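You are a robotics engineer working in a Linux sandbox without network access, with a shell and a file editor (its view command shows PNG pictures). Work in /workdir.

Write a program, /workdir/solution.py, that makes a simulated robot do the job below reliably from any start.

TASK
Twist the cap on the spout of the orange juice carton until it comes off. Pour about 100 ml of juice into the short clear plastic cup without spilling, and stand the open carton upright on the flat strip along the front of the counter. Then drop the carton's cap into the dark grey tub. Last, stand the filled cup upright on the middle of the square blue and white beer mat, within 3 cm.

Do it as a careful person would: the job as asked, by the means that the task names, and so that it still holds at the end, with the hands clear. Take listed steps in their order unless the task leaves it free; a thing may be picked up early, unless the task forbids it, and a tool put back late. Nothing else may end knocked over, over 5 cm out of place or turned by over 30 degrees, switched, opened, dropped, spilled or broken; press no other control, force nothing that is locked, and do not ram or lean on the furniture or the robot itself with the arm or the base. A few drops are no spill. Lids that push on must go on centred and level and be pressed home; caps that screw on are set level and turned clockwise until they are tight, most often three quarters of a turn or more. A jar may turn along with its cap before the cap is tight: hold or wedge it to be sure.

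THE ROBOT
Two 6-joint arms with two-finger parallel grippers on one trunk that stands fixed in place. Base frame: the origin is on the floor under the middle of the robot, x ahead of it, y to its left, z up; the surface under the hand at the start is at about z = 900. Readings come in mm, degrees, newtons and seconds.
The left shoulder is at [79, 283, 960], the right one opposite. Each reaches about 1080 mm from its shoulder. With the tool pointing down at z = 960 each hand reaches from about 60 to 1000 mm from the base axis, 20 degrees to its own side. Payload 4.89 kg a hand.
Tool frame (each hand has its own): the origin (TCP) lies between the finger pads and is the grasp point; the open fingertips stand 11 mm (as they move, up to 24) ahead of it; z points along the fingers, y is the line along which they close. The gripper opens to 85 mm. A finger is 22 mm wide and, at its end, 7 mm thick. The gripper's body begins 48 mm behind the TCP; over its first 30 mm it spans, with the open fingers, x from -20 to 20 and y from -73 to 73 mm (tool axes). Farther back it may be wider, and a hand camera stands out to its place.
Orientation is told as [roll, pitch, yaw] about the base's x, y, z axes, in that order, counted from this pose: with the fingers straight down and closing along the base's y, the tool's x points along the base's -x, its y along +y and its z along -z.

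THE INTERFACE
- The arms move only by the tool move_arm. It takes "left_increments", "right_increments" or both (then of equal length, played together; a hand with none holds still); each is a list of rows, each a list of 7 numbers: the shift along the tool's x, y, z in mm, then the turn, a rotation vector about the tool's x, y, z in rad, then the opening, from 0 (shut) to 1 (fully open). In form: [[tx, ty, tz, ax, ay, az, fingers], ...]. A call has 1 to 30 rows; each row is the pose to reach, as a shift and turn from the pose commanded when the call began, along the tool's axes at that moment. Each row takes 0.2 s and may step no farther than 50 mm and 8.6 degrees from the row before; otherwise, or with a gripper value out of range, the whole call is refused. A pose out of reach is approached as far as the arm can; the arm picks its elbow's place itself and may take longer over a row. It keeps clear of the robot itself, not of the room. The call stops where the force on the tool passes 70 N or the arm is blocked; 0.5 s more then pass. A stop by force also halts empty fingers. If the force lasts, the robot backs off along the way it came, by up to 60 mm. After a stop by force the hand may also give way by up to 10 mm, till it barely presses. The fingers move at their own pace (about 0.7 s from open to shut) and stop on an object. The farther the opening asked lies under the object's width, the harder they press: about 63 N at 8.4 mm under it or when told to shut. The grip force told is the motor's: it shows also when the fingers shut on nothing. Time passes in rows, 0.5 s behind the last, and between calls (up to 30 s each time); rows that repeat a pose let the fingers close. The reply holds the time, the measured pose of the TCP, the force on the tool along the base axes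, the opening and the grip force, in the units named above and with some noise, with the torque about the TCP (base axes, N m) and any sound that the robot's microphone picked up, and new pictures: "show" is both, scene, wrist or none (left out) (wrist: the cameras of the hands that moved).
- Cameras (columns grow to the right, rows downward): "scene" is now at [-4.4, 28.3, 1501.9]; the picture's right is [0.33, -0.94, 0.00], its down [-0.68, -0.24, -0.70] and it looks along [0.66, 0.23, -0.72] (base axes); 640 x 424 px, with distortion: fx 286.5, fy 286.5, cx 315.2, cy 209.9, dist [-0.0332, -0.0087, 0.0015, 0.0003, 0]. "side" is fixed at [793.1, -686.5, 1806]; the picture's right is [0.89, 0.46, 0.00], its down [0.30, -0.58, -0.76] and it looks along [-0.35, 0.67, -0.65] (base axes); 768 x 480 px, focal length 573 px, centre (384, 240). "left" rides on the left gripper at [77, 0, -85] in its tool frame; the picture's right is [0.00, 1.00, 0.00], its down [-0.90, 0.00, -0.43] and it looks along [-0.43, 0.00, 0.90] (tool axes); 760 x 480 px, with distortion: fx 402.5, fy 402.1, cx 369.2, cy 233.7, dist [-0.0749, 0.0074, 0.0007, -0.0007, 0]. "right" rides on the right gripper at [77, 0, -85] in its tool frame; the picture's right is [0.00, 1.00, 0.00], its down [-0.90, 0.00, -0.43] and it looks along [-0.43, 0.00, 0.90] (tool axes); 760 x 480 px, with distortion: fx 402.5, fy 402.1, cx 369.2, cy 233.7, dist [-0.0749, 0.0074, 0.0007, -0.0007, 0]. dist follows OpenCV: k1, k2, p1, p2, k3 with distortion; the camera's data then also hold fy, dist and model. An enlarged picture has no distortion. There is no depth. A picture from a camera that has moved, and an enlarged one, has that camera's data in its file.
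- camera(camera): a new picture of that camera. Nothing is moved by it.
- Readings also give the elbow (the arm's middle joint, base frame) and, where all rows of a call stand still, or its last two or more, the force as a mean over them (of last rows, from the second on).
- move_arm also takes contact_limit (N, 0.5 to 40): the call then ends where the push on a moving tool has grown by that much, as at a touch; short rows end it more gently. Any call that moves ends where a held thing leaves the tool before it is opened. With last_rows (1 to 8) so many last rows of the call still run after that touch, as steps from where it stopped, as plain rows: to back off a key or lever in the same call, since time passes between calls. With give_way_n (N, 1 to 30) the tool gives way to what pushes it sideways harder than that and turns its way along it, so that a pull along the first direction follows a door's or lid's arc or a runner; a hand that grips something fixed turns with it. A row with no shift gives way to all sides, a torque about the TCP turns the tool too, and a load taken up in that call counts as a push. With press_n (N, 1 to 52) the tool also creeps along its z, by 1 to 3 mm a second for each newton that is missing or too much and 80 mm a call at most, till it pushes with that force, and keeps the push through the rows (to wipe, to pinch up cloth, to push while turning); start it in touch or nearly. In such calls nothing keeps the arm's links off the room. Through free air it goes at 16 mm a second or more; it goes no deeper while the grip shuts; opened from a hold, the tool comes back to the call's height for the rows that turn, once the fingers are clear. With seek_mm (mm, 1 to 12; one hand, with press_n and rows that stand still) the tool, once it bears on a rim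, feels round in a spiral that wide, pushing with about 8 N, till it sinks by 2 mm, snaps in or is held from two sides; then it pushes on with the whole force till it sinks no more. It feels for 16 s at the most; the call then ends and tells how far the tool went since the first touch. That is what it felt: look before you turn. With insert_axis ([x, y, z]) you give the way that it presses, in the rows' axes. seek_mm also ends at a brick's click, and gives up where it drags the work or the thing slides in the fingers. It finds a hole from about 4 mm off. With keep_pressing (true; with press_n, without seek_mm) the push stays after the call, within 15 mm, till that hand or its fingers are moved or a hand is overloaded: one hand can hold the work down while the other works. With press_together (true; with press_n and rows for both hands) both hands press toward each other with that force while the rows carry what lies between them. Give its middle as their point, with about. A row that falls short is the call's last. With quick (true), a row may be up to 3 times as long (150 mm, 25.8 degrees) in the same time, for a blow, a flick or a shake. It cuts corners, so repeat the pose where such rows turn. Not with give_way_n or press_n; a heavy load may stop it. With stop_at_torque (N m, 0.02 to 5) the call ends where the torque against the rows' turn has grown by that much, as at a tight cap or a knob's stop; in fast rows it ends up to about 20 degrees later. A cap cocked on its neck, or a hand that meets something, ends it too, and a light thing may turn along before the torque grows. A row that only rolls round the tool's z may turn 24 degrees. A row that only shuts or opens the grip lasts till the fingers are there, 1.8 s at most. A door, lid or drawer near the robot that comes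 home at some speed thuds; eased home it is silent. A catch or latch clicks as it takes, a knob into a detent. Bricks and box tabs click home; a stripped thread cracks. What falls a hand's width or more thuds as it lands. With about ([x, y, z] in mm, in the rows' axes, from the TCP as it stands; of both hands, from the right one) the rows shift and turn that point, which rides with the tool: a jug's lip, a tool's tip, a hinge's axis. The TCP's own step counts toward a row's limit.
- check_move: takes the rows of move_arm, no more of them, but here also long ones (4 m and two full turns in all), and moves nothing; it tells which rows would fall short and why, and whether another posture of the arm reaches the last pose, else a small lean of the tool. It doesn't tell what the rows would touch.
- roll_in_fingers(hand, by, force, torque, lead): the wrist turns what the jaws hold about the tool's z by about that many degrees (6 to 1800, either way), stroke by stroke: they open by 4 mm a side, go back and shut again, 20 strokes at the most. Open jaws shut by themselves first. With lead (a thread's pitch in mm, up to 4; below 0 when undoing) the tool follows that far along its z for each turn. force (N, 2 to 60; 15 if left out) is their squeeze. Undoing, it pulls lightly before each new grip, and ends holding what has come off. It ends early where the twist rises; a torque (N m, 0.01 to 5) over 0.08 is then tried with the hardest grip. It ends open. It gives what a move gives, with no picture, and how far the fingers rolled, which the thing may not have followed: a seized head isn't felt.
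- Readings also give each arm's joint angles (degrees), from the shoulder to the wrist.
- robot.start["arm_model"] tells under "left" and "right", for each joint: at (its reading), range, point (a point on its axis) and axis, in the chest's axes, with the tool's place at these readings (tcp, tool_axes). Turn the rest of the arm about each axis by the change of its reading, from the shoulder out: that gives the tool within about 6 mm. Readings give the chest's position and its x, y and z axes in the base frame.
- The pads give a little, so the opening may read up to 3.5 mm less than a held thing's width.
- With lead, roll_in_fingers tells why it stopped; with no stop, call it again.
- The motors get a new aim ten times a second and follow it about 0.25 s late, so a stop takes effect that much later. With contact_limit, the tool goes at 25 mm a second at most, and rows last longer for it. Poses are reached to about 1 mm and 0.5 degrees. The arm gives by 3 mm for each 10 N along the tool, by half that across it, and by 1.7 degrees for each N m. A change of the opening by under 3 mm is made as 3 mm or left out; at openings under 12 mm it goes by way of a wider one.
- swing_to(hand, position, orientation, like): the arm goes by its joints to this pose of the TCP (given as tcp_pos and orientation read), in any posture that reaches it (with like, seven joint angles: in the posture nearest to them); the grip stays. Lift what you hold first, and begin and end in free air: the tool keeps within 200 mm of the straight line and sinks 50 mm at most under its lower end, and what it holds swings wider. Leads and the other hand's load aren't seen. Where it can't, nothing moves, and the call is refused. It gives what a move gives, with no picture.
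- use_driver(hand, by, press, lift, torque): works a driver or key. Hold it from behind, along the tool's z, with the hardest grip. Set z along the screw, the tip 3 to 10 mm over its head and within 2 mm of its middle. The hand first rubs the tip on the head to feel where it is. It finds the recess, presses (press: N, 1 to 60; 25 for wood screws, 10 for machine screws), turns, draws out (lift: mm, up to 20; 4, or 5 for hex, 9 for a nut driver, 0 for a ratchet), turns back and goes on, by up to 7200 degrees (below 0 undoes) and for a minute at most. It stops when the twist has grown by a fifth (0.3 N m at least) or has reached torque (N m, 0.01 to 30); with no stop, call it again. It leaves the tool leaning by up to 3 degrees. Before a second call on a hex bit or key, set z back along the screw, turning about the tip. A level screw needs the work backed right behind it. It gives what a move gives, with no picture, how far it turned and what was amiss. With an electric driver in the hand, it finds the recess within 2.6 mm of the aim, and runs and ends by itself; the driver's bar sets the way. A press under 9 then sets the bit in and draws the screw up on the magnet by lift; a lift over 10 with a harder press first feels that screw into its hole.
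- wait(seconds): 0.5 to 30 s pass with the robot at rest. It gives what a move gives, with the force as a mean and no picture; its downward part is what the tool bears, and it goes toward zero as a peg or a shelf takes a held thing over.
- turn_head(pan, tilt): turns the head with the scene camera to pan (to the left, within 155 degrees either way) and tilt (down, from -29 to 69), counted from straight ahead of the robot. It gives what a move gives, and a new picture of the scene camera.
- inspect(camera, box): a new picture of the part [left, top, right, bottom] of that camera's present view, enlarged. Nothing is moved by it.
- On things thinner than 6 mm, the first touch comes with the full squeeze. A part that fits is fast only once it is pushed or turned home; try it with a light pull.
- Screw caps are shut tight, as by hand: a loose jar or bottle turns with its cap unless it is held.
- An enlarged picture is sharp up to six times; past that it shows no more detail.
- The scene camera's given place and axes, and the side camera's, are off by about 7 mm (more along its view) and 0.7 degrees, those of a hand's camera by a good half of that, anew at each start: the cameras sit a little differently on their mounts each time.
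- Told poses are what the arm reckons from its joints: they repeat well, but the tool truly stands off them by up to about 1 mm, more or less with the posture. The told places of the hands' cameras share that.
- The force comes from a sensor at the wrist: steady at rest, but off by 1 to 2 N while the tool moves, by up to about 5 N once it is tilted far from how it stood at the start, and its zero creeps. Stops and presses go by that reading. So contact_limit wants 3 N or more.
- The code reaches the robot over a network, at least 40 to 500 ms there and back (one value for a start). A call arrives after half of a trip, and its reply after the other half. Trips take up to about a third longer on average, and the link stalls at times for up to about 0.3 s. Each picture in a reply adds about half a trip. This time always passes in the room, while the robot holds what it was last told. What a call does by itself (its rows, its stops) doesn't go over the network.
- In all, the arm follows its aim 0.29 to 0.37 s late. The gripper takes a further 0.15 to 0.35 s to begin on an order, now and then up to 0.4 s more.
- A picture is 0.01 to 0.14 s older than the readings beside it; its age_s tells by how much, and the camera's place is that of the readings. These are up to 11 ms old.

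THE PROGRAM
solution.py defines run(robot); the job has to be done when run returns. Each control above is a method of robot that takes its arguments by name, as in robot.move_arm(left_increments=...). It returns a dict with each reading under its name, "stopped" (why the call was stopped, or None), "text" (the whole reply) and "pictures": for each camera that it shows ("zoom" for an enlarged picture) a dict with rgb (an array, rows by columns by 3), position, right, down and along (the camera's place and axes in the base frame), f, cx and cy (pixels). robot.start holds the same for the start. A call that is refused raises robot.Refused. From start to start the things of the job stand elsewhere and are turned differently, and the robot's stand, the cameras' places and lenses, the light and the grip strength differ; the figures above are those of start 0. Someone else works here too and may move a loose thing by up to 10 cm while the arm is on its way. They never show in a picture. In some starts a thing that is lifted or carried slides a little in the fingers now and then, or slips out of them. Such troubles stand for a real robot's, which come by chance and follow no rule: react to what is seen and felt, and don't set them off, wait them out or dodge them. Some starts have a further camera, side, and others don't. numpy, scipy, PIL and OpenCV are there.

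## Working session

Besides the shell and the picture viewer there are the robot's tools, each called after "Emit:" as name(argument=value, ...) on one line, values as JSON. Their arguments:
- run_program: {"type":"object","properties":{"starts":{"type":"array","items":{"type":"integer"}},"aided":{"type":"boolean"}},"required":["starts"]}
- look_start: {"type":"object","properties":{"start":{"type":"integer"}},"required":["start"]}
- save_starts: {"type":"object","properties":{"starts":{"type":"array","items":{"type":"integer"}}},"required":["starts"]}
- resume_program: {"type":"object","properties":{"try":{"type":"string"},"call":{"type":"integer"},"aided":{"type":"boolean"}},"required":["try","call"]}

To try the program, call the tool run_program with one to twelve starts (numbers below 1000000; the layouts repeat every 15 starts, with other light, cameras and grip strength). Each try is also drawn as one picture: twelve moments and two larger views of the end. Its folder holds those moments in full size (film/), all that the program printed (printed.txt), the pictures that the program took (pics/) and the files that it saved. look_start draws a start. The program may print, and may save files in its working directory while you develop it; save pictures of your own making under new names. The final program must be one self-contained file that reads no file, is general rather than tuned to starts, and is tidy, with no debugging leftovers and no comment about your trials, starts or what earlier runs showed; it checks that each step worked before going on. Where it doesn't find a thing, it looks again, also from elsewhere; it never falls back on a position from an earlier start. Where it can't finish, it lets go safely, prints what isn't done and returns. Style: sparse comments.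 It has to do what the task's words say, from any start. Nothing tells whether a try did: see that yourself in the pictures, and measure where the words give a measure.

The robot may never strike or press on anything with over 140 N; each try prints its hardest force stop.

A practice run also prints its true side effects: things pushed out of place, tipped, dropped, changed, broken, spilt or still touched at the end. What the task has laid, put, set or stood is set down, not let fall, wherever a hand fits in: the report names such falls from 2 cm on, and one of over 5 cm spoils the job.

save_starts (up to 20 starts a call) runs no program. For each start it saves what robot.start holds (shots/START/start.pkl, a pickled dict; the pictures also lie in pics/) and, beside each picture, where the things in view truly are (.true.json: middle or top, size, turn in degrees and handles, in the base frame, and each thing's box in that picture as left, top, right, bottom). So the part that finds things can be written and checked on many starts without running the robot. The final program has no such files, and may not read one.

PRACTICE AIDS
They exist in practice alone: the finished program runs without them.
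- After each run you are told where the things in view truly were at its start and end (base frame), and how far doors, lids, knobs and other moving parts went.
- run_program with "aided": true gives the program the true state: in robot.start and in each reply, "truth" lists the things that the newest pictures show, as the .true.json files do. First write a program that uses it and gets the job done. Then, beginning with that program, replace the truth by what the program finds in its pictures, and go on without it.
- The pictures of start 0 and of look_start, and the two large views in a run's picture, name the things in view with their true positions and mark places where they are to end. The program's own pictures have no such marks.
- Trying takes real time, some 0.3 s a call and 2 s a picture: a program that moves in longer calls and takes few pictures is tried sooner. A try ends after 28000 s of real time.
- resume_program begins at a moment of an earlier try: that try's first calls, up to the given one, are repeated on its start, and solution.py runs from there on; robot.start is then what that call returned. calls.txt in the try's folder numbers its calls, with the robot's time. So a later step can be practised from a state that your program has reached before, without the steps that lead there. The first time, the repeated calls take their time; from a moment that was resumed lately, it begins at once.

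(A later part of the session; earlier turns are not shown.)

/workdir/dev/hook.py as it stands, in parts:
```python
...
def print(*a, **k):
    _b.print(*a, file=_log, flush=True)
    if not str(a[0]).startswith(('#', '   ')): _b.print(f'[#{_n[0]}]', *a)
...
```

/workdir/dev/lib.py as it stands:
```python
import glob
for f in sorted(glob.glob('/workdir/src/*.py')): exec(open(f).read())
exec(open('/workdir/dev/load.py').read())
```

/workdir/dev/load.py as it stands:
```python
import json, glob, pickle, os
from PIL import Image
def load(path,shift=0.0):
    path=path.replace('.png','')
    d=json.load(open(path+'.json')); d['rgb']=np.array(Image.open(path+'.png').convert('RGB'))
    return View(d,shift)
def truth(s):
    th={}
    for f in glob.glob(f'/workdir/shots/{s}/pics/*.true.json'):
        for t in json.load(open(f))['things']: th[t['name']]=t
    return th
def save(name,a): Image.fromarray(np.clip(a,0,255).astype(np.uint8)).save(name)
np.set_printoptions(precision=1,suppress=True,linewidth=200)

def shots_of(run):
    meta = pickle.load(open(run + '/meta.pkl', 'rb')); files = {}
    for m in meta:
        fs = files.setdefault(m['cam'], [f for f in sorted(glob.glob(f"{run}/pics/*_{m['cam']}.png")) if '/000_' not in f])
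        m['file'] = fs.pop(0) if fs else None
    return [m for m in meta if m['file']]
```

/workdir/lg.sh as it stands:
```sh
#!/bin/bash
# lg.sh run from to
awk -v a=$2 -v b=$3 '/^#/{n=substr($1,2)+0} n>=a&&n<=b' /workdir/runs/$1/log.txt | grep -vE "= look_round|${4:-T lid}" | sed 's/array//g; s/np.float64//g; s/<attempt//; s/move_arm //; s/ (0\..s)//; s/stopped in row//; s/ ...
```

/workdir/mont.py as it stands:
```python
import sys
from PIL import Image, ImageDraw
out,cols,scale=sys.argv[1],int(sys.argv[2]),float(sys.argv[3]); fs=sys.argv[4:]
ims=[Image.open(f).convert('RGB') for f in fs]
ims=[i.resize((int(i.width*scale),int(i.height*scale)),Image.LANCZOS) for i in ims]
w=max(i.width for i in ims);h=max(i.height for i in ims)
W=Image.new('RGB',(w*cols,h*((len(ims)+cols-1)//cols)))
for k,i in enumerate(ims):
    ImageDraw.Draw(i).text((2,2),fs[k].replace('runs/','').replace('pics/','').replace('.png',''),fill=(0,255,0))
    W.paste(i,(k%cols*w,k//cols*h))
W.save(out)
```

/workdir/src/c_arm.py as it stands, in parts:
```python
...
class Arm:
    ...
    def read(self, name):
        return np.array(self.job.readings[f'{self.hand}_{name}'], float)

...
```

Emit:
run_program(starts=[3,7,8,9,10,11,12,13,14], aided=true)

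```text
start 3: the program ran to its end; ended at 350 s after 217 calls; force stops 0; side effects: none; picture: runs/021_start3/film.png
truly, at the start (base frame, mm): juice carton middle [536.0, 209.0, 1016.0], turned 36.0 degrees; plastic cup middle [994.0, 298.0, 933.0], turned -90.0 degrees; counter front strip top [410.0, -250.0, 900.0], turned -90.0 degrees; lid middle [536.0, 209.0, 1131.0], turned 36.0 degrees; scrap tub middle [431.0, 561.0, 938.0], turned 120.0 degrees; beer mat middle [441.0, -160.0, 901.0], turned -56.0 degrees; crown cap middle [421.0, 543.0, 907.0], turned 120.0 degrees; crown cap middle [451.0, 561.0, 907.0], turned 120.0 degrees; crown cap middle [421.0, 578.0, 907.0], turned 120.0 degrees; small block middle [610.0, 566.0, 922.0], turned -76.0 degrees
truly, at the end (base frame, mm): juice carton middle [424.0, -331.0, 1016.0], turned -28.0 degrees; plastic cup middle [441.0, -161.0, 940.0], turned -137.0 degrees; counter front strip top [410.0, -250.0, 900.0], turned -90.0 degrees; lid middle [429.0, 561.0, 916.0], turned -60.0 degrees; scrap tub middle [431.0, 561.0, 938.0], turned 120.0 degrees; beer mat middle [441.0, -160.0, 901.0], turned -56.0 degrees; small block middle [610.0, 566.0, 922.0], turned -76.0 degrees; crown cap middle [421.0, 578.0, 907.0], turned 120.0 degrees
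truly, parts that move: second lane key slides from 0 (shut) to 5 (open) mm: -0 at the start, -0 to -0 on the way, -0 at the end; first lane key slides from 0 (shut) to 5 (open) mm: -0 at the start, -0 to -0 on the way, -0 at the end; third lane key slides from 0 (shut) to 5 (open) mm: -0 at the start, -0 to -0 on the way, -0 at the end; first cup carrier slides from 0 (shut) to 395 (open) mm: 0 at the start, 0 to 0 on the way, 0 at the end; second cup carrier slides from 0 (shut) to 368 (open) mm: 0 at the start, 0 to 0 on the way, 0 at the end; main switch turns from 0 (shut) to 90 (open) degrees: 0 at the start, 0 to 0 on the way, 0 at the end; third cup carrier slides from 0 (shut) to 318 (open) mm: 0 at the start, 0 to 0 on the way, 0 at the end; fourth lane key slides from 0 (shut) to 5 (open) mm: -0 at the start, -0 to -0 on the way, -0 at the end
[#166] Poured about 104 ml.
[#203] The cup stands 3 mm from the middle of the mat.
[#203] Done.

start 7: the program ran to its end; ended at 278 s after 156 calls; force stops 0; side effects: none; picture: runs/021_start7/film.png
truly, at the start (base frame, mm): juice carton middle [400.0, 155.0, 1016.0], turned -53.0 degrees; plastic cup middle [994.0, 248.0, 933.0], turned -90.0 degrees; counter front strip top [410.0, -300.0, 900.0], turned -90.0 degrees; lid middle [400.0, 155.0, 1131.0], turned -53.0 degrees; scrap tub middle [457.0, 541.0, 938.0], turned 158.0 degrees; beer mat middle [500.0, -259.0, 901.0], turned -109.0 degrees; crown cap middle [460.0, 521.0, 907.0], turned 158.0 degrees; crown cap middle [439.0, 548.0, 907.0], turned 158.0 degrees; crown cap middle [473.0, 553.0, 907.0], turned 158.0 degrees; small block middle [610.0, 503.0, 922.0], turned -76.0 degrees
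truly, at the end (base frame, mm): juice carton middle [382.0, -623.0, 1016.0], turned -162.0 degrees; plastic cup middle [497.0, -260.0, 940.0], turned -136.0 degrees; counter front strip top [410.0, -300.0, 900.0], turned -90.0 degrees; lid middle [454.0, 540.0, 916.0], turned -173.0 degrees; scrap tub middle [457.0, 541.0, 938.0], turned 158.0 degrees; beer mat middle [500.0, -259.0, 901.0], turned -109.0 degrees; small block middle [610.0, 503.0, 922.0], turned -76.0 degrees; sugar syrup pump middle [822.0, 800.0, 1115.0], slid to -0.0 (shut 0.0, open 13.0)
truly, parts that move: sugar syrup pump slides from 0 (shut) to 13 (open) mm: -0 at the start, -0 to -0 on the way, -0 at the end; second lane key slides from 0 (shut) to 5 (open) mm: -0 at the start, -0 to -0 on the way, -0 at the end; first lane key slides from 0 (shut) to 5 (open) mm: -0 at the start, -0 to -0 on the way, -0 at the end; third lane key slides from 0 (shut) to 5 (open) mm: -0 at the start, -0 to -0 on the way, -0 at the end; first cup carrier slides from 0 (shut) to 395 (open) mm: 0 at the start, 0 to 0 on the way, 0 at the end; second cup carrier slides from 0 (shut) to 368 (open) mm: 0 at the start, 0 to 0 on the way, 0 at the end; main switch turns from 0 (shut) to 90 (open) degrees: 0 at the start, 0 to 0 on the way, 0 at the end; third cup carrier slides from 0 (shut) to 318 (open) mm: 0 at the start, 0 to 0 on the way, 0 at the end
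[#103] Poured about 100 ml.
[#142] The cup stands 3 mm from the middle of the mat.
[#142] Done.

start 8: the program ran to its end; ended at 297 s after 219 calls; force stops 0; side effects: none; picture: runs/021_start8/film.png
truly, at the start (base frame, mm): juice carton middle [522.0, 181.0, 1016.0], turned -22.0 degrees; plastic cup middle [994.0, 298.0, 933.0], turned -90.0 degrees; counter front strip top [410.0, -250.0, 900.0], turned -90.0 degrees; lid middle [522.0, 181.0, 1131.0], turned -22.0 degrees; scrap tub middle [417.0, 348.0, 938.0], turned 62.0 degrees; beer mat middle [361.0, 140.0, 901.0], turned 34.0 degrees
truly, at the end (base frame, mm): juice carton middle [434.0, -356.0, 1016.0], turned -121.0 degrees; plastic cup middle [364.0, 147.0, 940.0], turned -69.0 degrees; counter front strip top [410.0, -250.0, 900.0], turned -90.0 degrees; lid middle [420.0, 346.0, 916.0], turned 173.0 degrees; scrap tub middle [417.0, 348.0, 938.0], turned 62.0 degrees; beer mat middle [361.0, 140.0, 901.0], turned 34.0 degrees; small block middle [492.0, 510.0, 922.0], turned -76.0 degrees; crown cap middle [426.0, 366.0, 907.0], turned 62.0 degrees; crown cap middle [428.0, 331.0, 907.0], turned 62.0 degrees; crown cap middle [397.0, 347.0, 907.0], turned 62.0 degrees
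truly, parts that move: second lane key slides from 0 (shut) to 5 (open) mm: -0 at the start, -0 to -0 on the way, -0 at the end; first lane key slides from 0 (shut) to 5 (open) mm: -0 at the start, -0 to -0 on the way, -0 at the end; third lane key slides from 0 (shut) to 5 (open) mm: -0 at the start, -0 to -0 on the way, -0 at the end; first cup carrier slides from 0 (shut) to 395 (open) mm: 0 at the start, 0 to 0 on the way, -0 at the end; second cup carrier slides from 0 (shut) to 368 (open) mm: 0 at the start, 0 to 0 on the way, 0 at the end; main switch turns from 0 (shut) to 90 (open) degrees: 0 at the start, 0 to 0 on the way, 0 at the end; sugar syrup pump slides from 0 (shut) to 13 (open) mm: -0 at the start, -0 to -0 on the way, -0 at the end; third cup carrier slides from 0 (shut) to 318 (open) mm: 0 at the start, 0 to 0 on the way, 0 at the end
[#169] Poured about 98 ml.
[#205] The cup stands 7 mm from the middle of the mat.
[#205] Done.

start 9: the program ran to its end; ended at 283 s after 174 calls; force stops 0; side effects: none; picture: runs/021_start9/film.png
truly, at the start (base frame, mm): juice carton middle [441.0, 222.0, 1016.0], turned 27.0 degrees; plastic cup middle [994.0, 298.0, 933.0], turned -90.0 degrees; counter front strip top [410.0, -250.0, 900.0], turned -90.0 degrees; lid middle [441.0, 222.0, 1131.0], turned 27.0 degrees; scrap tub middle [439.0, 392.0, 938.0], turned -1.0 degrees; beer mat middle [476.0, -212.0, 901.0], turned 3.0 degrees
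truly, at the end (base frame, mm): juice carton middle [380.0, 241.0, 1016.0], turned 64.0 degrees; plastic cup middle [486.0, -204.0, 940.0], turned -173.0 degrees; counter front strip top [410.0, -250.0, 900.0], turned -90.0 degrees; lid middle [439.0, 392.0, 916.0], turned -91.0 degrees; scrap tub middle [439.0, 392.0, 938.0], turned -1.0 degrees; beer mat middle [476.0, -212.0, 901.0], turned 3.0 degrees; small block middle [560.0, 510.0, 922.0], turned -76.0 degrees; crown cap middle [459.0, 392.0, 907.0], turned -1.0 degrees; crown cap middle [429.0, 409.0, 907.0], turned -1.0 degrees; crown cap middle [429.0, 375.0, 907.0], turned -1.0 degrees
truly, parts that move: second lane key slides from 0 (shut) to 5 (open) mm: -0 at the start, -0 to -0 on the way, -0 at the end; first lane key slides from 0 (shut) to 5 (open) mm: -0 at the start, -0 to -0 on the way, -0 at the end; third lane key slides from 0 (shut) to 5 (open) mm: -0 at the start, -0 to -0 on the way, -0 at the end; first cup carrier slides from 0 (shut) to 395 (open) mm: 0 at the start, 0 to 0 on the way, -0 at the end; second cup carrier slides from 0 (shut) to 368 (open) mm: 0 at the start, 0 to 0 on the way, 0 at the end; main switch turns from 0 (shut) to 90 (open) degrees: 0 at the start, 0 to 0 on the way, 0 at the end; third cup carrier slides from 0 (shut) to 318 (open) mm: 0 at the start, 0 to 0 on the way, 0 at the end; fourth lane key slides from 0 (shut) to 5 (open) mm: -0 at the start, -0 to -0 on the way, -0 at the end
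[#124] Poured about 101 ml.
[#160] The cup stands 11 mm from the middle of the mat.
[#160] Done.

start 10: the program ran to its end; ended at 157 s after 89 calls; force stops 0; side effects: juice/cap is still touched; pressed on counter with the arm or base; picture: runs/021_start10/film.png
truly, at the start (base frame, mm): juice carton middle [441.0, 220.0, 1016.0], turned -58.0 degrees; plastic cup middle [944.0, 248.0, 933.0], turned -90.0 degrees; counter front strip top [360.0, -300.0, 900.0], turned -90.0 degrees; lid middle [441.0, 220.0, 1131.0], turned -58.0 degrees; scrap tub middle [427.0, 507.0, 938.0], turned -7.0 degrees; beer mat middle [434.0, 80.0, 901.0], turned -88.0 degrees
truly, at the end (base frame, mm): juice carton middle [340.0, -21.0, 1016.0], turned -65.0 degrees; plastic cup middle [605.0, 137.0, 938.0], turned -106.0 degrees; counter front strip top [360.0, -300.0, 900.0], turned -90.0 degrees; lid middle [394.0, 640.0, 1092.0], turned -149.0 degrees; scrap tub middle [427.0, 507.0, 938.0], turned -7.0 degrees; beer mat middle [434.0, 80.0, 901.0], turned -88.0 degrees; small block middle [656.0, 460.0, 922.0], turned -76.0 degrees; spirit measure middle [560.0, 930.0, 944.0], turned -90.0 degrees; sugar syrup pump middle [772.0, 800.0, 1115.0], slid to -0.0 (shut 0.0, open 13.0); sugar syrup bottle middle [790.0, 800.0, 992.0], turned -90.0 degrees
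truly, parts that move: sugar syrup pump slides from 0 (shut) to 13 (open) mm: -0 at the start, -0 to -0 on the way, -0 at the end; first lane key slides from 0 (shut) to 5 (open) mm: -0 at the start, -0 to -0 on the way, -0 at the end; second lane key slides from 0 (shut) to 5 (open) mm: -0 at the start, -0 to -0 on the way, -0 at the end; third lane key slides from 0 (shut) to 5 (open) mm: -0 at the start, -0 to -0 on the way, -0 at the end; first cup carrier slides from 0 (shut) to 395 (open) mm: 0 at the start, 0 to 0 on the way, 0 at the end; second cup carrier slides from 0 (shut) to 368 (open) mm: 0 at the start, 0 to 0 on the way, 0 at the end; third cup carrier slides from 0 (shut) to 318 (open) mm: 0 at the start, 0 to 0 on the way, 0 at the end
[#54] Trying to twist off the cap: the left arm fell short (stopped in row 20 (left hand): the arm was blocked (upper arm on something outside); the commanded pose is now the measured one).
[#55] Trying to twist off the cap: the left arm fell short (stopped in row 6 (left hand): the arm was blocked (upper arm on something outside); the commanded pose is now the measured one).
[#56] Trying to twist off the cap: the left arm fell short (stopped in row 1 (left hand): the arm was blocked (upper arm on something outside); the commanded pose is now the measured one).
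[#57] Trying to twist off the cap: the left arm fell short (stopped in row 2 (left hand): the arm was blocked (upper arm on something outside); the commanded pose is now the measured one).
[#58] Trying to twist off the cap: the left arm fell short (stopped in row 2 (left hand): the arm was blocked (upper arm on something outside); the commanded pose is now the measured one).
[#59] Trying to twist off the cap: the left arm fell short (stopped in row 2 (left hand): the arm was blocked (upper arm on something outside); the commanded pose is now the measured one).
[#61] Trying to free the left hand: the left arm fell short (stopped in row 2 (left hand): the arm was blocked (upper arm on something outside); the commanded pose is now the measured one).
[#62] Trying to free the left hand: the left arm fell short (stopped in row 2 (left hand): the arm was blocked (upper arm on something outside); the commanded pose is now the measured one).
[#63] Trying to free the left hand: the left arm fell short (stopped in row 2 (left hand): the arm was blocked (upper arm on something outside); the commanded pose is now the measured one).
[#64] Trying to free the left hand: the left arm fell short (stopped in row 2 (left hand): the arm was blocked (upper arm on something outside); the commanded pose is now the measured one).
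[#65] Trying to free the left hand: the left arm fell short (stopped in row 2 (left hand): the arm was blocked (upper arm on something outside); the commanded pose is now the measured one).
[#66] Trying to free the left hand: the left arm fell short (stopped in row 2 (left hand): the arm was blocked (upper arm on something outside); the commanded pose is now the measured one).
[#70] Not done: twist off the cap; pour the juice; stand the carton on the strip; drop the cap into the tub; stand the cup on the mat

start 11: the program ran to its end; ended at 293 s after 224 calls; force stops 0; side effects: spilled 187 ml or g; something was spilt; picture: runs/021_start11/film.png
truly, at the start (base frame, mm): juice carton middle [424.0, 216.0, 1016.0], turned 120.0 degrees; plastic cup middle [994.0, 248.0, 933.0], turned -90.0 degrees; counter front strip top [410.0, -300.0, 900.0], turned -90.0 degrees; lid middle [424.0, 216.0, 1131.0], turned 120.0 degrees; scrap tub middle [357.0, 408.0, 938.0], turned 47.0 degrees; beer mat middle [494.0, -60.0, 901.0], turned -105.0 degrees; crown cap middle [363.0, 389.0, 907.0], turned 47.0 degrees; crown cap middle [338.0, 412.0, 907.0], turned 47.0 degrees; crown cap middle [371.0, 423.0, 907.0], turned 47.0 degrees
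truly, at the end (base frame, mm): juice carton middle [422.0, -282.0, 1016.0], turned 71.0 degrees; plastic cup middle [524.0, 136.0, 938.0], turned -110.0 degrees; counter front strip top [410.0, -300.0, 900.0], turned -90.0 degrees; lid middle [356.0, 408.0, 916.0], turned -4.0 degrees; scrap tub middle [357.0, 408.0, 938.0], turned 47.0 degrees; beer mat middle [494.0, -60.0, 901.0], turned -105.0 degrees; small block middle [534.0, 460.0, 922.0], turned -76.0 degrees; crown cap middle [371.0, 423.0, 907.0], turned 47.0 degrees; crown cap middle [363.0, 389.0, 907.0], turned 47.0 degrees; crown cap middle [338.0, 412.0, 907.0], turned 47.0 degrees
truly, parts that move: sugar syrup pump slides from 0 (shut) to 13 (open) mm: -0 at the start, -0 to -0 on the way, -0 at the end; first lane key slides from 0 (shut) to 5 (open) mm: -0 at the start, -0 to -0 on the way, -0 at the end; second lane key slides from 0 (shut) to 5 (open) mm: -0 at the start, -0 to -0 on the way, -0 at the end; third lane key slides from 0 (shut) to 5 (open) mm: -0 at the start, -0 to -0 on the way, -0 at the end; first cup carrier slides from 0 (shut) to 395 (open) mm: 0 at the start, 0 to 0 on the way, -0 at the end; second cup carrier slides from 0 (shut) to 368 (open) mm: 0 at the start, 0 to 0 on the way, 0 at the end; main switch turns from 0 (shut) to 90 (open) degrees: 0 at the start, 0 to 0 on the way, 0 at the end; third cup carrier slides from 0 (shut) to 318 (open) mm: 0 at the start, 0 to 0 on the way, 0 at the end
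[#71] Poured about 210 ml.
[#114] Trying to stand the cup on the mat: the cup is not to be found.
[#135] Trying to stand the cup on the mat: the cup is not to be found.
[#155] Trying to stand the cup on the mat: the cup is not to be found.
[#174] Trying to stand the cup on the mat: the cup is not to be found.
[#193] Trying to stand the cup on the mat: the cup is not to be found.
[#212] Trying to stand the cup on the mat: the cup is not to be found.
[#212] Not done: stand the cup on the mat

start 12: the program ran to its end; ended at 291 s after 157 calls; force stops 0; side effects: none; picture: runs/021_start12/film.png
truly, at the start (base frame, mm): juice carton middle [398.0, 151.0, 1016.0], turned 155.0 degrees; plastic cup middle [994.0, 248.0, 933.0], turned -90.0 degrees; counter front strip top [410.0, -300.0, 900.0], turned -90.0 degrees; lid middle [398.0, 151.0, 1131.0], turned 155.0 degrees; scrap tub middle [437.0, 493.0, 938.0], turned 12.0 degrees; beer mat middle [464.0, -196.0, 901.0], turned -119.0 degrees
truly, at the end (base frame, mm): juice carton middle [420.0, -598.0, 1016.0], turned 24.0 degrees; plastic cup middle [475.0, -191.0, 940.0], turned -133.0 degrees; counter front strip top [410.0, -300.0, 900.0], turned -90.0 degrees; lid middle [436.0, 492.0, 916.0], turned 13.0 degrees; scrap tub middle [437.0, 493.0, 938.0], turned 12.0 degrees; beer mat middle [464.0, -196.0, 901.0], turned -119.0 degrees; small block middle [610.0, 532.0, 922.0], turned -76.0 degrees; crown cap middle [457.0, 497.0, 907.0], turned 12.0 degrees; crown cap middle [431.0, 474.0, 907.0], turned 12.0 degrees; crown cap middle [424.0, 508.0, 907.0], turned 12.0 degrees
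truly, parts that move: sugar syrup pump slides from 0 (shut) to 13 (open) mm: -0 at the start, -0 to -0 on the way, -0 at the end; second lane key slides from 0 (shut) to 5 (open) mm: -0 at the start, -0 to -0 on the way, -0 at the end; first lane key slides from 0 (shut) to 5 (open) mm: -0 at the start, -0 to -0 on the way, -0 at the end; third lane key slides from 0 (shut) to 5 (open) mm: -0 at the start, -0 to -0 on the way, -0 at the end; first cup carrier slides from 0 (shut) to 395 (open) mm: 0 at the start, 0 to 0 on the way, 0 at the end; second cup carrier slides from 0 (shut) to 368 (open) mm: 0 at the start, 0 to 0 on the way, 0 at the end; main switch turns from 0 (shut) to 90 (open) degrees: 0 at the start, 0 to 0 on the way, 0 at the end; third cup carrier slides from 0 (shut) to 318 (open) mm: 0 at the start, 0 to 0 on the way, 0 at the end
[#104] Poured about 98 ml.
[#143] The cup stands 7 mm from the middle of the mat.
[#143] Done.

start 13: the program ran to its end; ended at 299 s after 168 calls; force stops 0; side effects: none; picture: runs/021_start13/film.png
truly, at the start (base frame, mm): juice carton middle [393.0, 198.0, 1016.0], turned -179.0 degrees; plastic cup middle [994.0, 248.0, 933.0], turned -90.0 degrees; counter front strip top [410.0, -300.0, 900.0], turned -90.0 degrees; lid middle [393.0, 198.0, 1131.0], turned -179.0 degrees; scrap tub middle [499.0, 406.0, 938.0], turned 64.0 degrees; beer mat middle [448.0, 14.0, 901.0], turned -125.0 degrees
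truly, at the end (base frame, mm): juice carton middle [403.0, -219.0, 1016.0], turned 81.0 degrees; plastic cup middle [450.0, 11.0, 940.0], turned -124.0 degrees; counter front strip top [410.0, -300.0, 900.0], turned -90.0 degrees; lid middle [498.0, 406.0, 916.0], turned -29.0 degrees; scrap tub middle [499.0, 406.0, 938.0], turned 64.0 degrees; beer mat middle [448.0, 13.0, 901.0], turned -125.0 degrees; small block middle [610.0, 499.0, 922.0], turned -76.0 degrees; sugar syrup pump middle [822.0, 800.0, 1115.0], slid to -0.0 (shut 0.0, open 13.0)
truly, parts that move: sugar syrup pump slides from 0 (shut) to 13 (open) mm: -0 at the start, -0 to -0 on the way, -0 at the end; second lane key slides from 0 (shut) to 5 (open) mm: -0 at the start, -0 to -0 on the way, -0 at the end; first lane key slides from 0 (shut) to 5 (open) mm: -0 at the start, -0 to -0 on the way, -0 at the end; third lane key slides from 0 (shut) to 5 (open) mm: -0 at the start, -0 to -0 on the way, -0 at the end; fourth lane key slides from 0 (shut) to 5 (open) mm: -0 at the start, -0 to -0 on the way, -0 at the end; first cup carrier slides from 0 (shut) to 395 (open) mm: 0 at the start, 0 to 0 on the way, 0 at the end; second cup carrier slides from 0 (shut) to 368 (open) mm: 0 at the start, 0 to 0 on the way, 0 at the end; main switch turns from 0 (shut) to 90 (open) degrees: 0 at the start, 0 to 0 on the way, 0 at the end
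[#27] Trying to take hold of the carton: the fingers missed the carton.
[#117] Poured about 96 ml.
[#153] The cup stands 2 mm from the middle of the mat.
[#153] Done.

start 14: the program ran to its end; ended at 306 s after 179 calls; force stops 0; side effects: none; picture: runs/021_start14/film.png
truly, at the start (base frame, mm): juice carton middle [400.0, 193.0, 1016.0], turned -22.0 degrees; plastic cup middle [944.0, 248.0, 933.0], turned -90.0 degrees; counter front strip top [360.0, -300.0, 900.0], turned -90.0 degrees; lid middle [400.0, 193.0, 1131.0], turned -22.0 degrees; scrap tub middle [300.0, 493.0, 938.0], turned -24.0 degrees; beer mat middle [391.0, 53.0, 901.0], turned 95.0 degrees
truly, at the end (base frame, mm): juice carton middle [357.0, 260.0, 1016.0], turned -24.0 degrees; plastic cup middle [394.0, 62.0, 940.0], turned -98.0 degrees; counter front strip top [360.0, -300.0, 900.0], turned -90.0 degrees; lid middle [298.0, 493.0, 916.0], turned 173.0 degrees; scrap tub middle [300.0, 493.0, 938.0], turned -24.0 degrees; beer mat middle [391.0, 53.0, 901.0], turned 95.0 degrees; small block middle [516.0, 460.0, 922.0], turned -76.0 degrees; crown cap middle [318.0, 485.0, 907.0], turned -24.0 degrees; crown cap middle [298.0, 513.0, 907.0], turned -24.0 degrees; crown cap middle [284.0, 481.0, 907.0], turned -24.0 degrees
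truly, parts that move: sugar syrup pump slides from 0 (shut) to 13 (open) mm: -0 at the start, -0 to -0 on the way, -0 at the end; second lane key slides from 0 (shut) to 5 (open) mm: -0 at the start, -0 to -0 on the way, -0 at the end; first lane key slides from 0 (shut) to 5 (open) mm: -0 at the start, -0 to -0 on the way, -0 at the end; third lane key slides from 0 (shut) to 5 (open) mm: -0 at the start, -0 to -0 on the way, -0 at the end; first cup carrier slides from 0 (shut) to 395 (open) mm: 0 at the start, 0 to 0 on the way, 0 at the end; second cup carrier slides from 0 (shut) to 368 (open) mm: 0 at the start, 0 to 0 on the way, 0 at the end; third cup carrier slides from 0 (shut) to 318 (open) mm: 0 at the start, 0 to 0 on the way, 0 at the end; main switch turns from 0 (shut) to 90 (open) degrees: 0 at the start, 0 to 0 on the way, 0 at the end
[#129] Poured about 101 ml.
[#165] The cup stands 7 mm from the middle of the mat.
[#165] Done.
```

```bash
cd /workdir; ./lg.sh 021_start10 44 56 | cut -c1-200; echo; ./lg.sh 021_start11 9 18 | cut -c1-200;  ./lg.sh 021_start11 52 72 | cut -c1-200
```

```text
#44 90.2 travel<rest<fetch_cup l [589.0, 460.2, 1249.9] F[3.2, -4.3, 1.6] g85.1/0.1
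#45 94.3 swing_to swing<rest<fetch_cup l [479.8, 449.8, 1270.1] F[-0.2, 0.0, -0.2] g85.1/0.1
#46 94.3 inspect zoom<fetch_cup
      = find_cups [(([608.3, 137.3, 975. ]), 0.63)]
#47 98.0 travel<twist_cap<unscrew l [342.3, -21.5, 1220.7] F[0.4, 0.2, -0.4] g50.5/0.0
#48 99.3 twist_cap<unscrew l [341.6, -20.6, 1176.4] F[0.5, 0.1, -0.2] g50.5/0.1
      = find_caps [([ 338.8,  -20.5, 1131. ])]
#49 100.3 twist_cap<unscrew l [338.5, -19.8, 1166.1] F[0.4, 0.2, -0.1] g50.5/0.1
#50 101.7 twist_cap<unscrew l [338.8, -20.5, 1147.8] F[-0.2, 0.3, 0.1] g50.5/0.1
#51 126.1 roll_in_fingers twist_cap<unscrew l [339.5, -21.0, 1155.8] F[0.0, 0.4, -0.8] g27.1/64.5 STOP it has come off its thread and is still held
      T juice carton [340.0, -20.0, 1016.0] -65.0 0
#52 127.4 twist_cap<unscrew l [339.6, -20.8, 1171.0] F[-0.1, 0.3, -0.8] g27.1/39.9
#53 128.6 twist_cap<unscrew l [339.4, -20.7, 1186.0] F[-0.1, -0.1, -0.7] g27.1/40.0
#54 133.4 travel<park_cap<unscrew l [387.1, 635.7, 1186.2] F[0.4, 0.0, -0.5] g27.1/39.9 STOP  20 (left hand): the arm was blocked (upper arm on something outside); the co
      T juice carton [340.0, -21.0, 1016.0] -65.0 0
Trying to twist off the cap: the left arm fell short ( 20 (left hand): the arm was blocked (upper arm on something outside); the commanded pose is now the measured one).
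#55 135.2 travel<park_cap<unscrew l [388.6, 650.9, 1102.4] F[0.2, 0.0, -0.1] g27.1/40.7 STOP  6 (left hand): the arm was blocked (upper arm on something outside); the com
      T juice carton [339.0, -21.0, 1017.0] -65.0 0
Trying to twist off the cap: the left arm fell short ( 6 (left hand): the arm was blocked (upper arm on something outside); the commanded pose is now the measured one).
#56 136.1 travel<park_cap<unscrew l [388.9, 650.8, 1102.8] F[0.0, 0.1, -0.4] g27.1/39.6 STOP  1 (left hand): the arm was blocked (upper arm on something outside); the com
      T juice carton [339.0, -21.0, 1016.0] -65.0 0
Trying to twist off the cap: the left arm fell short ( 1 (left hand): the arm was blocked (upper arm on something outside); the commanded pose is now the measured one).

#9 29.6 take_carton<ready_carton r [423.8, 215.9, 1024.1] F[-2.6, -0.8, 1.4] g85.0/0.1
#10 31.5 fingers<take_carton<ready_carton r [423.8, 215.7, 1024.3] F[-2.58, -0.47, 1.35] g71.0/0.1
#11 33.2 wait load<take_carton<ready_carton r [423.8, 215.7, 1024.3] F[-2.55, -0.44, 1.32] g71.0/0.0
#12 35.0 fingers<grip<take_carton r [423.5, 215.5, 1024.4] F[-2.47, -0.88, 1.93] g66.1/55.5
      T juice carton [424.0, 216.0, 1017.0] 120.0 0
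#13 35.0 camera view<take_carton<ready_carton
#14 37.3 ready_carton r [423.7, 215.7, 1039.7] F[-1.5, -1.4, 1.3] g66.1/54.7
      T juice carton [424.0, 216.0, 1017.0] 121.0 1
#15 39.0 wait load<ready_carton r [423.7, 215.7, 1039.7] F[-1.73, -1.58, 1.29] g66.1/54.4
#16 39.0 camera scene<look_round<ready_carton
      = find_tub [356. 406. 975.]
      = find_mat None (1.0s)
#17 39.0 camera view<carton_slid<carton_routes
      = update (([-14.2,  -0.8,   0.4]), True)
      = __init__ None
      = best [[423, 215, 31], [420, 180, 29], [420, 140, 27], [420, 100, 25], [419, 60, 23], [400, 21, 25], [380, 0, 33]]
#18 45.0 carry_carton<bench_carton<ready_carton r [419.8, 78.5, 1054.7] F[-1.9, -0.7, -7.2] g66.1/54.4
      T juice carton [420.0, 78.0, 1032.0] 114.0 1
      = update (([-14.5,  -0.9,   0.2]), True)
#52 134.9 twist_cap<unscrew l [381.4, 0.4, 1172.1] F[0.4, -0.3, -0.5] g26.9/37.2
#53 136.2 twist_cap<unscrew l [381.3, 0.5, 1186.8] F[-0.1, -0.3, 0.0] g26.9/37.1
#54 142.1 travel<park_cap<unscrew l [453.0, 594.1, 1010.3] F[0.2, -0.1, -0.2] g26.9/35.3
#55 145.6 park_cap<unscrew l [454.3, 593.8, 945.6] F[0.0, -0.5, 0.4] g26.9/35.6
#56 145.6 camera view<carton_slid<pour
      = update (([-2.3,  1.7, -1.6]), True)
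#57 145.6 inspect zoom<cup_guesses<pour
      = find_cups [(([525. , 135.6, 975. ]), 0.66)]
      = update (([-2.3,  1.7, -1.6]), True)
      = __init__ None
      = best [[380, 0, 33], [420, 0, 33], [460, 0, 46], [500, 0, 53], [540, 0, 51], [580, 7, 49], [613, 39, 50], [620, 60, 51]]
#58 149.8 carry_carton<pour r [482.7, -1.5, 1042.2] F[-2.2, -0.2, -6.6] g66.1/56.2
      T juice carton [485.0, 1.0, 1033.0] 142.0 1
      = update (([-1.8,  2. , -1.3]), True)
#59 152.6 carry_carton<pour r [609.1, 34.6, 1041.8] F[-3.4, 0.0, -6.8] g66.1/56.1
      T juice carton [611.0, 37.0, 1033.0] 140.0 1
      = update (([-1.3,  2.2, -0.7]), True)
#60 154.1 carry_carton<pour r [617.4, 49.4, 1041.2] F[-3.2, -0.4, -6.6] g66.1/55.8
      T juice carton [620.0, 52.0, 1032.0] 141.0 1
      = update (([-2. ,  2.3, -0.9]), True)
#61 155.4 carry_carton<pour r [616.5, 49.4, 1041.8] F[-2.8, -0.1, -6.6] g66.1/55.6
      T juice carton [619.0, 52.0, 1033.0] 141.0 1
      = update (([-2. ,  1.9, -1.6]), True)
      = spill_tilt (0.63, 99.9)
#62 155.4 inspect zoom<watch_cup<pour
      = find_cups [(([525.5, 136.1, 975. ]), 0.69)]
      = watch_cup tilt 0.00 depth -25.0 ml 0.0
#63 161.7 tilt_carton<pour r [610.8, 56.7, 1018.8] F[-2.6, -0.3, -6.7] g66.1/55.9
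      T juice carton [620.0, 53.0, 1018.0] 152.0 85
      = update (([-3.6,  1.7, -2. ]), True)
#64 163.8 tilt_carton<pour r [607.0, 60.2, 1040.6] F[-3.4, 0.0, -5.7] g66.1/56.5
      T juice carton [616.0, 57.0, 1042.0] -42.0 101
      = update (([-3.4,  1.6, -1.9]), True)
#65 163.8 inspect zoom<watch_cup<dose
      T juice carton [616.0, 57.0, 1043.0] -42.0 101
      = find_cups [(([523.5, 137.1, 975. ]), 0.63)]
      = watch_cup tilt 99.92 depth 53.625 ml 165.4
#66 165.5 tilt_carton<dose<pour r [606.1, 61.1, 1042.7] F[-2.8, 0.0, -4.7] g66.1/55.8
      T juice carton [615.0, 58.0, 1045.0] -40.0 102
      = update (([-3.8,  1.4, -2. ]), True)
#67 165.5 inspect zoom<watch_cup<dose
      = find_cups [(([522.5, 137.1, 975. ]), 0.61)]
      = watch_cup tilt 101.12 depth 64.75 ml 210.1
#68 167.3 tilt_carton<pour r [608.7, 58.2, 1032.8] F[-3.0, -0.3, -4.1] g66.1/56.1
      T juice carton [618.0, 55.0, 1034.0] -48.0 95
      = update (([-3.7,  1.7, -2. ]), True)
#69 169.7 wait pour r [608.7, 58.2, 1032.9] F[-2.86, -0.28, -3.22] g66.1/56.5
#70 169.7 inspect zoom<watch_cup<pour
      = find_cups [(([522.5, 137.1, 975. ]), 0.22)]
      = watch_cup tilt 95.12 depth 64.75 ml 210.1
#71 176.4 tilt_carton<pour r [618.3, 50.6, 1045.2] F[-3.1, -0.1, -1.9] g66.1/55.3
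      T juice carton [621.0, 53.0, 1036.0] 141.0 0
      = update (([-1.7,  2. , -1.2]), True)
Poured about 210 ml.
#72 176.4 camera scene<look_round<put_carton_back
      T juice carton [620.0, 53.0, 1036.0] 141.0 0
      = find_tub [356. 408. 975.]
      = find_mat [496. -60. 902.] (1.0s)
      = update (([-1.7,  2. , -1.2]), True)
      = __init__ None (1.8s)
      = best [[620, 52, 50], [660, -20, 44], [639, -99, 39], [560, -139, 39], [494, -161, 30], [435, -240, -7], [420, -280, -19]]
```

View /workdir/runs/021_start10/film.png

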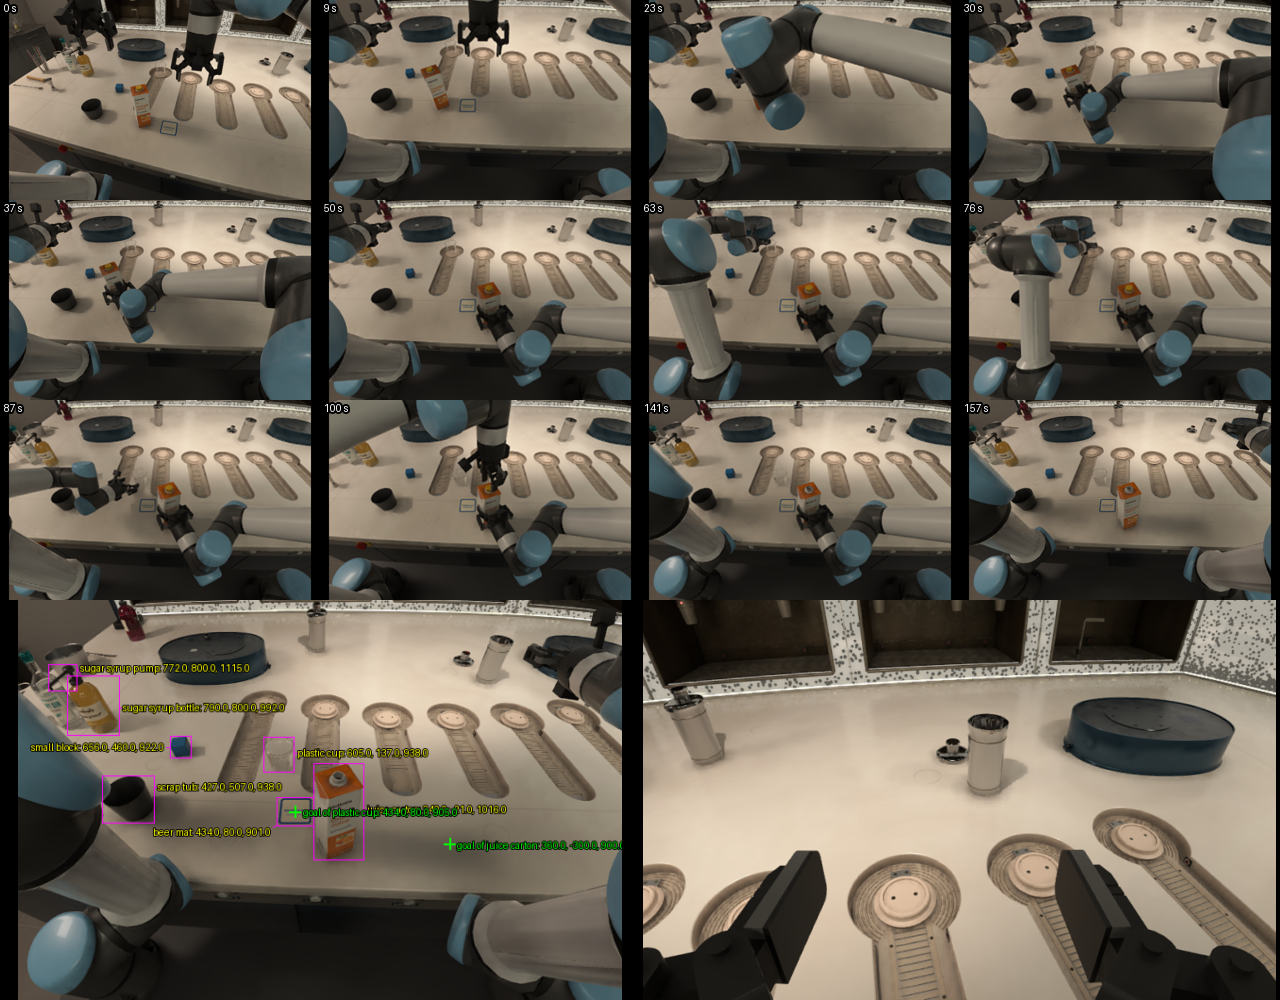

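```bash
cd /workdir; sed -n 58,66p runs/021_start10/calls.txt | cut -c1-250; ls runs/021_start10/film; ./lg.sh 021_start13 17 36 | cut -c1-170
```

```text
58 127.4 s move_arm
59 128.6 s move_arm
60 128.8 s check_move
61 133.4 s move_arm
62 133.6 s check_move
63 135.2 s move_arm
64 135.4 s check_move
65 136.1 s move_arm
66 136.3 s check_move
00_0s.png
01_9s.png
02_23s.png
03_30s.png
04_37s.png
05_50s.png
06_63s.png
07_76s.png
08_87s.png
09_100s.png
10_141s.png
11_157s.png
#17 36.5 camera view<carton_slid<carton_routes
      = update (([0. , 0.3, 0.4]), True)
      = __init__ None
      = best [[395, 196, 90], [400, 140, 89], [400, 80, 86], [400, 20, 82], [400, -40, 58], [401, -100, 23], [420, -140, -2]]
#18 41.7 carry_carton<bench_carton<ready_carton r [400.8, 55.4, 1040.3] F[-0.2, 0.8, 0.4] g66.5/60.4
      T juice carton [401.0, 75.0, 1017.0] 175.0 22
      = update (([0. , 0.3, 0.4]), False)
#19 45.2 carry_carton<bench_carton<ready_carton r [400.1, -36.5, 1045.6] F[1.2, 2.3, -2.7] g66.5/59.7
      T juice carton [406.0, -25.0, 1019.0] 150.0 11
      T beer mat [448.0, 13.0, 904.0] -125.0 4
      = update (([-6.,  0., 14.]), False)
#20 47.9 carry_carton<bench_carton<ready_carton r [402.2, -93.3, 1046.2] F[1.7, 2.0, -5.1] g66.5/59.6
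      T juice carton [413.0, -86.0, 1020.0] 117.0 11
      T beer mat [448.0, 13.0, 901.0] -125.0 0
      = update (([-6.,  0., 14.]), False)
#21 50.4 carry_carton<bench_carton<ready_carton r [422.0, -140.0, 1046.2] F[1.2, 2.6, -5.7] g66.5/60.4
      T juice carton [435.0, -139.0, 1020.0] 89.0 12
      = update (([-6.,  0., 14.]), False)
#22 51.5 carry_carton<bench_carton<ready_carton r [421.4, -140.1, 1045.8] F[1.1, 2.5, -4.9] g66.5/60.2
      T juice carton [434.0, -139.0, 1019.0] 88.0 11
      = update (([-6.,  0., 14.]), False)
#23 53.1 lower_carton<bench_carton<ready_carton r [421.3, -140.1, 1045.8] F[1.1, 3.0, -3.2] g66.5/59.6 STOP  4 (right hand): touch
      = update (([-6.,  0., 14.]), False)
#24 55.0 fingers<release<lower_carton r [421.3, -140.1, 1045.8] F[1.21, 2.79, -0.33] g74.8/0.0
      T juice carton [457.0, -140.0, 1016.0] 89.0 0
#25 55.0 camera view<carton_slid<bench_carton
      = update (([-25.2,   0.7, -13. ]), True)
#26 57.0 bench_carton<ready_carton r [415.4, -139.8, 1025.0] F[0.9, 3.4, 1.3] g74.8/0.1
#27 58.6 fingers<grip<bench_carton r [415.4, -139.7, 1025.0] F[0.8, 3.41, 1.38] g60.0/0.2
Trying to take hold of the carton: the fingers missed the carton.
#28 60.6 fingers<release<back_off r [415.4, -139.7, 1025.0] F[0.89, 3.26, 1.29] g84.8/0.1
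#29 62.5 back_off<take_carton<ready_carton r [335.7, -136.5, 1034.9] F[1.5, 3.6, 0.6] g84.8/0.1
#30 62.5 camera scene<search<take_carton
      = find_carton (([ 464. , -140.8, 1122.5]), (88.875))
#31 64.6 travel<take_carton<ready_carton r [373.2, -139.2, 1200.0] F[1.2, 2.7, 0.8] g84.8/0.2
      = find_carton (([ 456.2, -140.8, 1122.5]), (88.125))
#32 66.8 take_carton<ready_carton r [377.3, -137.5, 1025.8] F[0.7, 3.3, 0.6] g84.8/0.1
      = find_carton (([ 464. , -140.8, 1122.5]), (88.875))
#33 70.9 take_carton<ready_carton r [456.7, -140.7, 1024.3] F[0.5, 3.7, 1.2] g84.8/0.1
#34 72.7 fingers<take_carton<ready_carton r [456.8, -140.7, 1024.3] F[0.44, 3.65, 1.14] g70.8/0.1
#35 74.2 wait load<take_carton<ready_carton r [456.7, -140.7, 1024.3] F[0.45, 3.66, 1.14] g70.8/0.0
#36 76.2 fingers<grip<take_carton r [456.3, -141.0, 1024.4] F[0.09, 3.0, 1.35] g66.5/59.6
      T juice carton [457.0, -139.0, 1016.0] 88.0 0
```

```bash
cd /workdir; cat > /tmp/s.py <<'EOF'
exec(open('/workdir/dev/lib.py').read())
ms = [m for m in shots_of('runs/021_start13') if m['cam']=='right' and 12 < m['n'] < 26]
print(' '.join(m['file'] for m in ms if m['n'] in (13,18,19,21,23,25)))
EOF
python3 mont.py /tmp/m.png 3 0.55 $(python3 /tmp/s.py); for s in 3 7 8 9 12 14; do echo == $s; awk '/^#/{n=$1" "$3} /update/{gsub(/[][(),]/," "); if ((($3-a)^2+($4-b)^2+($5-c)^2)>25 || $6=="False") print n, $3,$4,$5,$6; a=$3;b=$4;c=$5}' runs/021_start$s/log.txt; done
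```

```text
== 3
#62 move_arm array -14. -6.4 -6.6
#63 move_arm array -10.6 -2.1 -0.2
#79 move_arm array -15.4 -6.4 -7.
#81 move_arm array -9.8 -1.4 1.1
#83 move_arm array -15.6 -6.7 -7.
#87 move_arm array -9.4 -1. 1.8
#95 move_arm array -15.5 -6.8 -7.2
#105 move_arm array -8.6 -0.3 2.4
#107 move_arm array -15.4 -6.6 -7.
#137 move_arm array -8.3 -0.8 2.6
#141 move_arm array -16.6 -6.6 -7.7
#157 move_arm array -7.9 -0.6 3.1
#159 move_arm array -15.6 -6.7 -7.
#166 move_arm array -10.4 -2.1 0.1
== 7
#59 move_arm array -5.7 0.4 2.4
== 8
== 9
== 12
== 14
```

View /tmp/m.png

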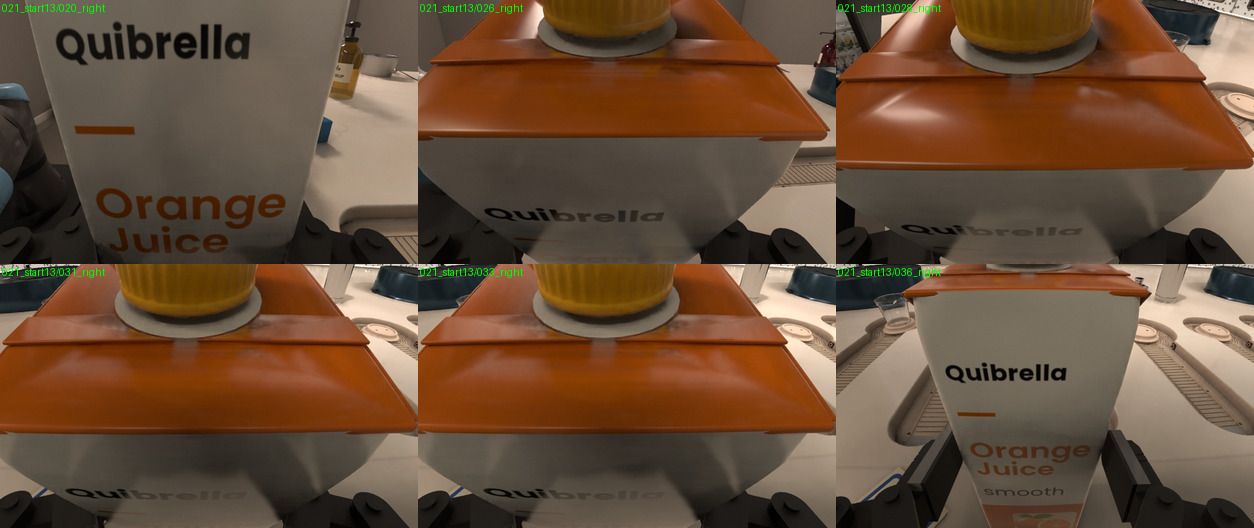

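```bash
cd /workdir; for s in 3 8 14; do echo == $s; grep spill_tilt runs/021_start$s/log.txt; grep "= watch_cup" runs/021_start$s/log.txt | awk '{printf "%.1f:%s ", $4, ($6<-20?"-":$8)}'; echo; done
```

```text
== 3
      = spill_tilt (10.76, 32.8) (0.0s)
0.0:- 35.0:- 36.2:- 37.4:- 38.6:- 39.8:- 41.0:- 42.2:- 43.4:- 44.6:- 45.8:- 47.0:- 48.2:- 49.4:- 50.6:- 51.8:- 53.0:- 54.2:- 55.4:- 56.6:- 57.8:- 59.0:- 60.2:- 61.4:- 62.6:- 63.8:- 65.0:- 66.2:- 67.4:- 68.6:- 69.8:- 71.0:- 72.2:- 73.4:- 74.6:- 75.8:0.0 76.8:12.8 77.2:23.7 77.5:29.3 77.8:38.1 78.2:47.2 78.5:52.5 78.9:58.0 79.4:65.0 79.8:76.8 80.0:80.7 80.1:87.1 80.1:89.9 80.2:95.2 74.2:103.8 
== 8
      = spill_tilt (10.14, 33.0) (0.0s)
0.0:- 35.0:- 36.2:- 37.4:- 38.6:- 39.8:- 41.0:- 42.2:- 43.4:- 44.6:- 45.8:- 47.0:- 48.2:- 49.4:- 50.6:- 51.8:- 53.0:- 54.2:- 55.4:- 56.6:- 57.8:- 59.0:- 60.2:- 61.4:- 62.6:- 63.8:- 65.0:- 66.2:- 67.4:- 68.6:- 69.8:- 71.0:- 72.2:- 73.4:- 74.6:8.5 75.1:19.5 75.3:24.0 75.4:25.0 75.6:31.6 76.0:32.3 76.5:40.8 76.8:40.8 77.2:46.8 77.5:52.5 77.9:55.1 78.2:60.2 78.5:68.8 78.8:72.6 79.0:76.8 79.1:81.9 79.1:86.7 79.1:90.7 73.1:98.0 
== 14
      = spill_tilt (9.64, 54.9) (0.0s)
0.0:- 54.9:- 56.1:- 57.3:- 58.5:- 59.7:- 60.9:- 62.1:- 63.3:- 64.5:- 65.7:- 66.9:- 68.1:- 69.3:- 70.5:- 71.7:- 72.9:- 74.1:- 75.3:- 76.5:- 77.7:0.0 78.7:22.7 78.9:33.0 79.0:42.6 79.2:54.7 79.5:53.2 79.9:62.8 80.4:70.3 80.8:78.0 80.9:83.5 80.9:89.1 74.9:100.9 
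```

```bash
cd /workdir; for f in runs/01[5-9]*/{log,printed}.txt runs/021*/log.txt; do [ -f $f ] && grep -q "= watch_cup" $f && echo $f $(grep spill_tilt $f | head -1) $(grep "= watch_cup" $f | awk '$6>-20{print $4; exit}'); done
```

```text
runs/016_start2/log.txt = spill_tilt (8.79, 69.9) (0.0s) 79.94
runs/016_start4/log.txt = spill_tilt (9.01, 67.4) (0.0s) 77.36
runs/016_start5/log.txt = spill_tilt (9.07, 66.5) (0.0s) 78.05
runs/019_start2/log.txt = spill_tilt (9.09, 66.3) (0.0s) 80.67
runs/019_start6/log.txt = spill_tilt (8.69, 70.9) (0.0s) 80.53
runs/015_start0/printed.txt = spill_tilt (7.99, 75.9) (0.0s) 85.88
runs/015_start3/printed.txt = spill_tilt (9.09, 66.3) (0.0s) 76.27
runs/021_start11/log.txt = spill_tilt (0.63, 99.9) (0.0s) 99.92
runs/021_start12/log.txt = spill_tilt (7.66, 77.4) (0.0s) 85.83
runs/021_start13/log.txt = spill_tilt (7.12, 79.4) (0.0s) 84.16
runs/021_start14/log.txt = spill_tilt (9.64, 54.9) (0.0s) 77.72
runs/021_start3/log.txt = spill_tilt (10.76, 32.8) (0.0s) 75.80
runs/021_start7/log.txt = spill_tilt (8.16, 74.9) (0.0s) 82.13
runs/021_start8/log.txt = spill_tilt (10.14, 33.0) (0.0s) 74.60
runs/021_start9/log.txt = spill_tilt (9.42, 60.5) (0.0s) 73.65
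```

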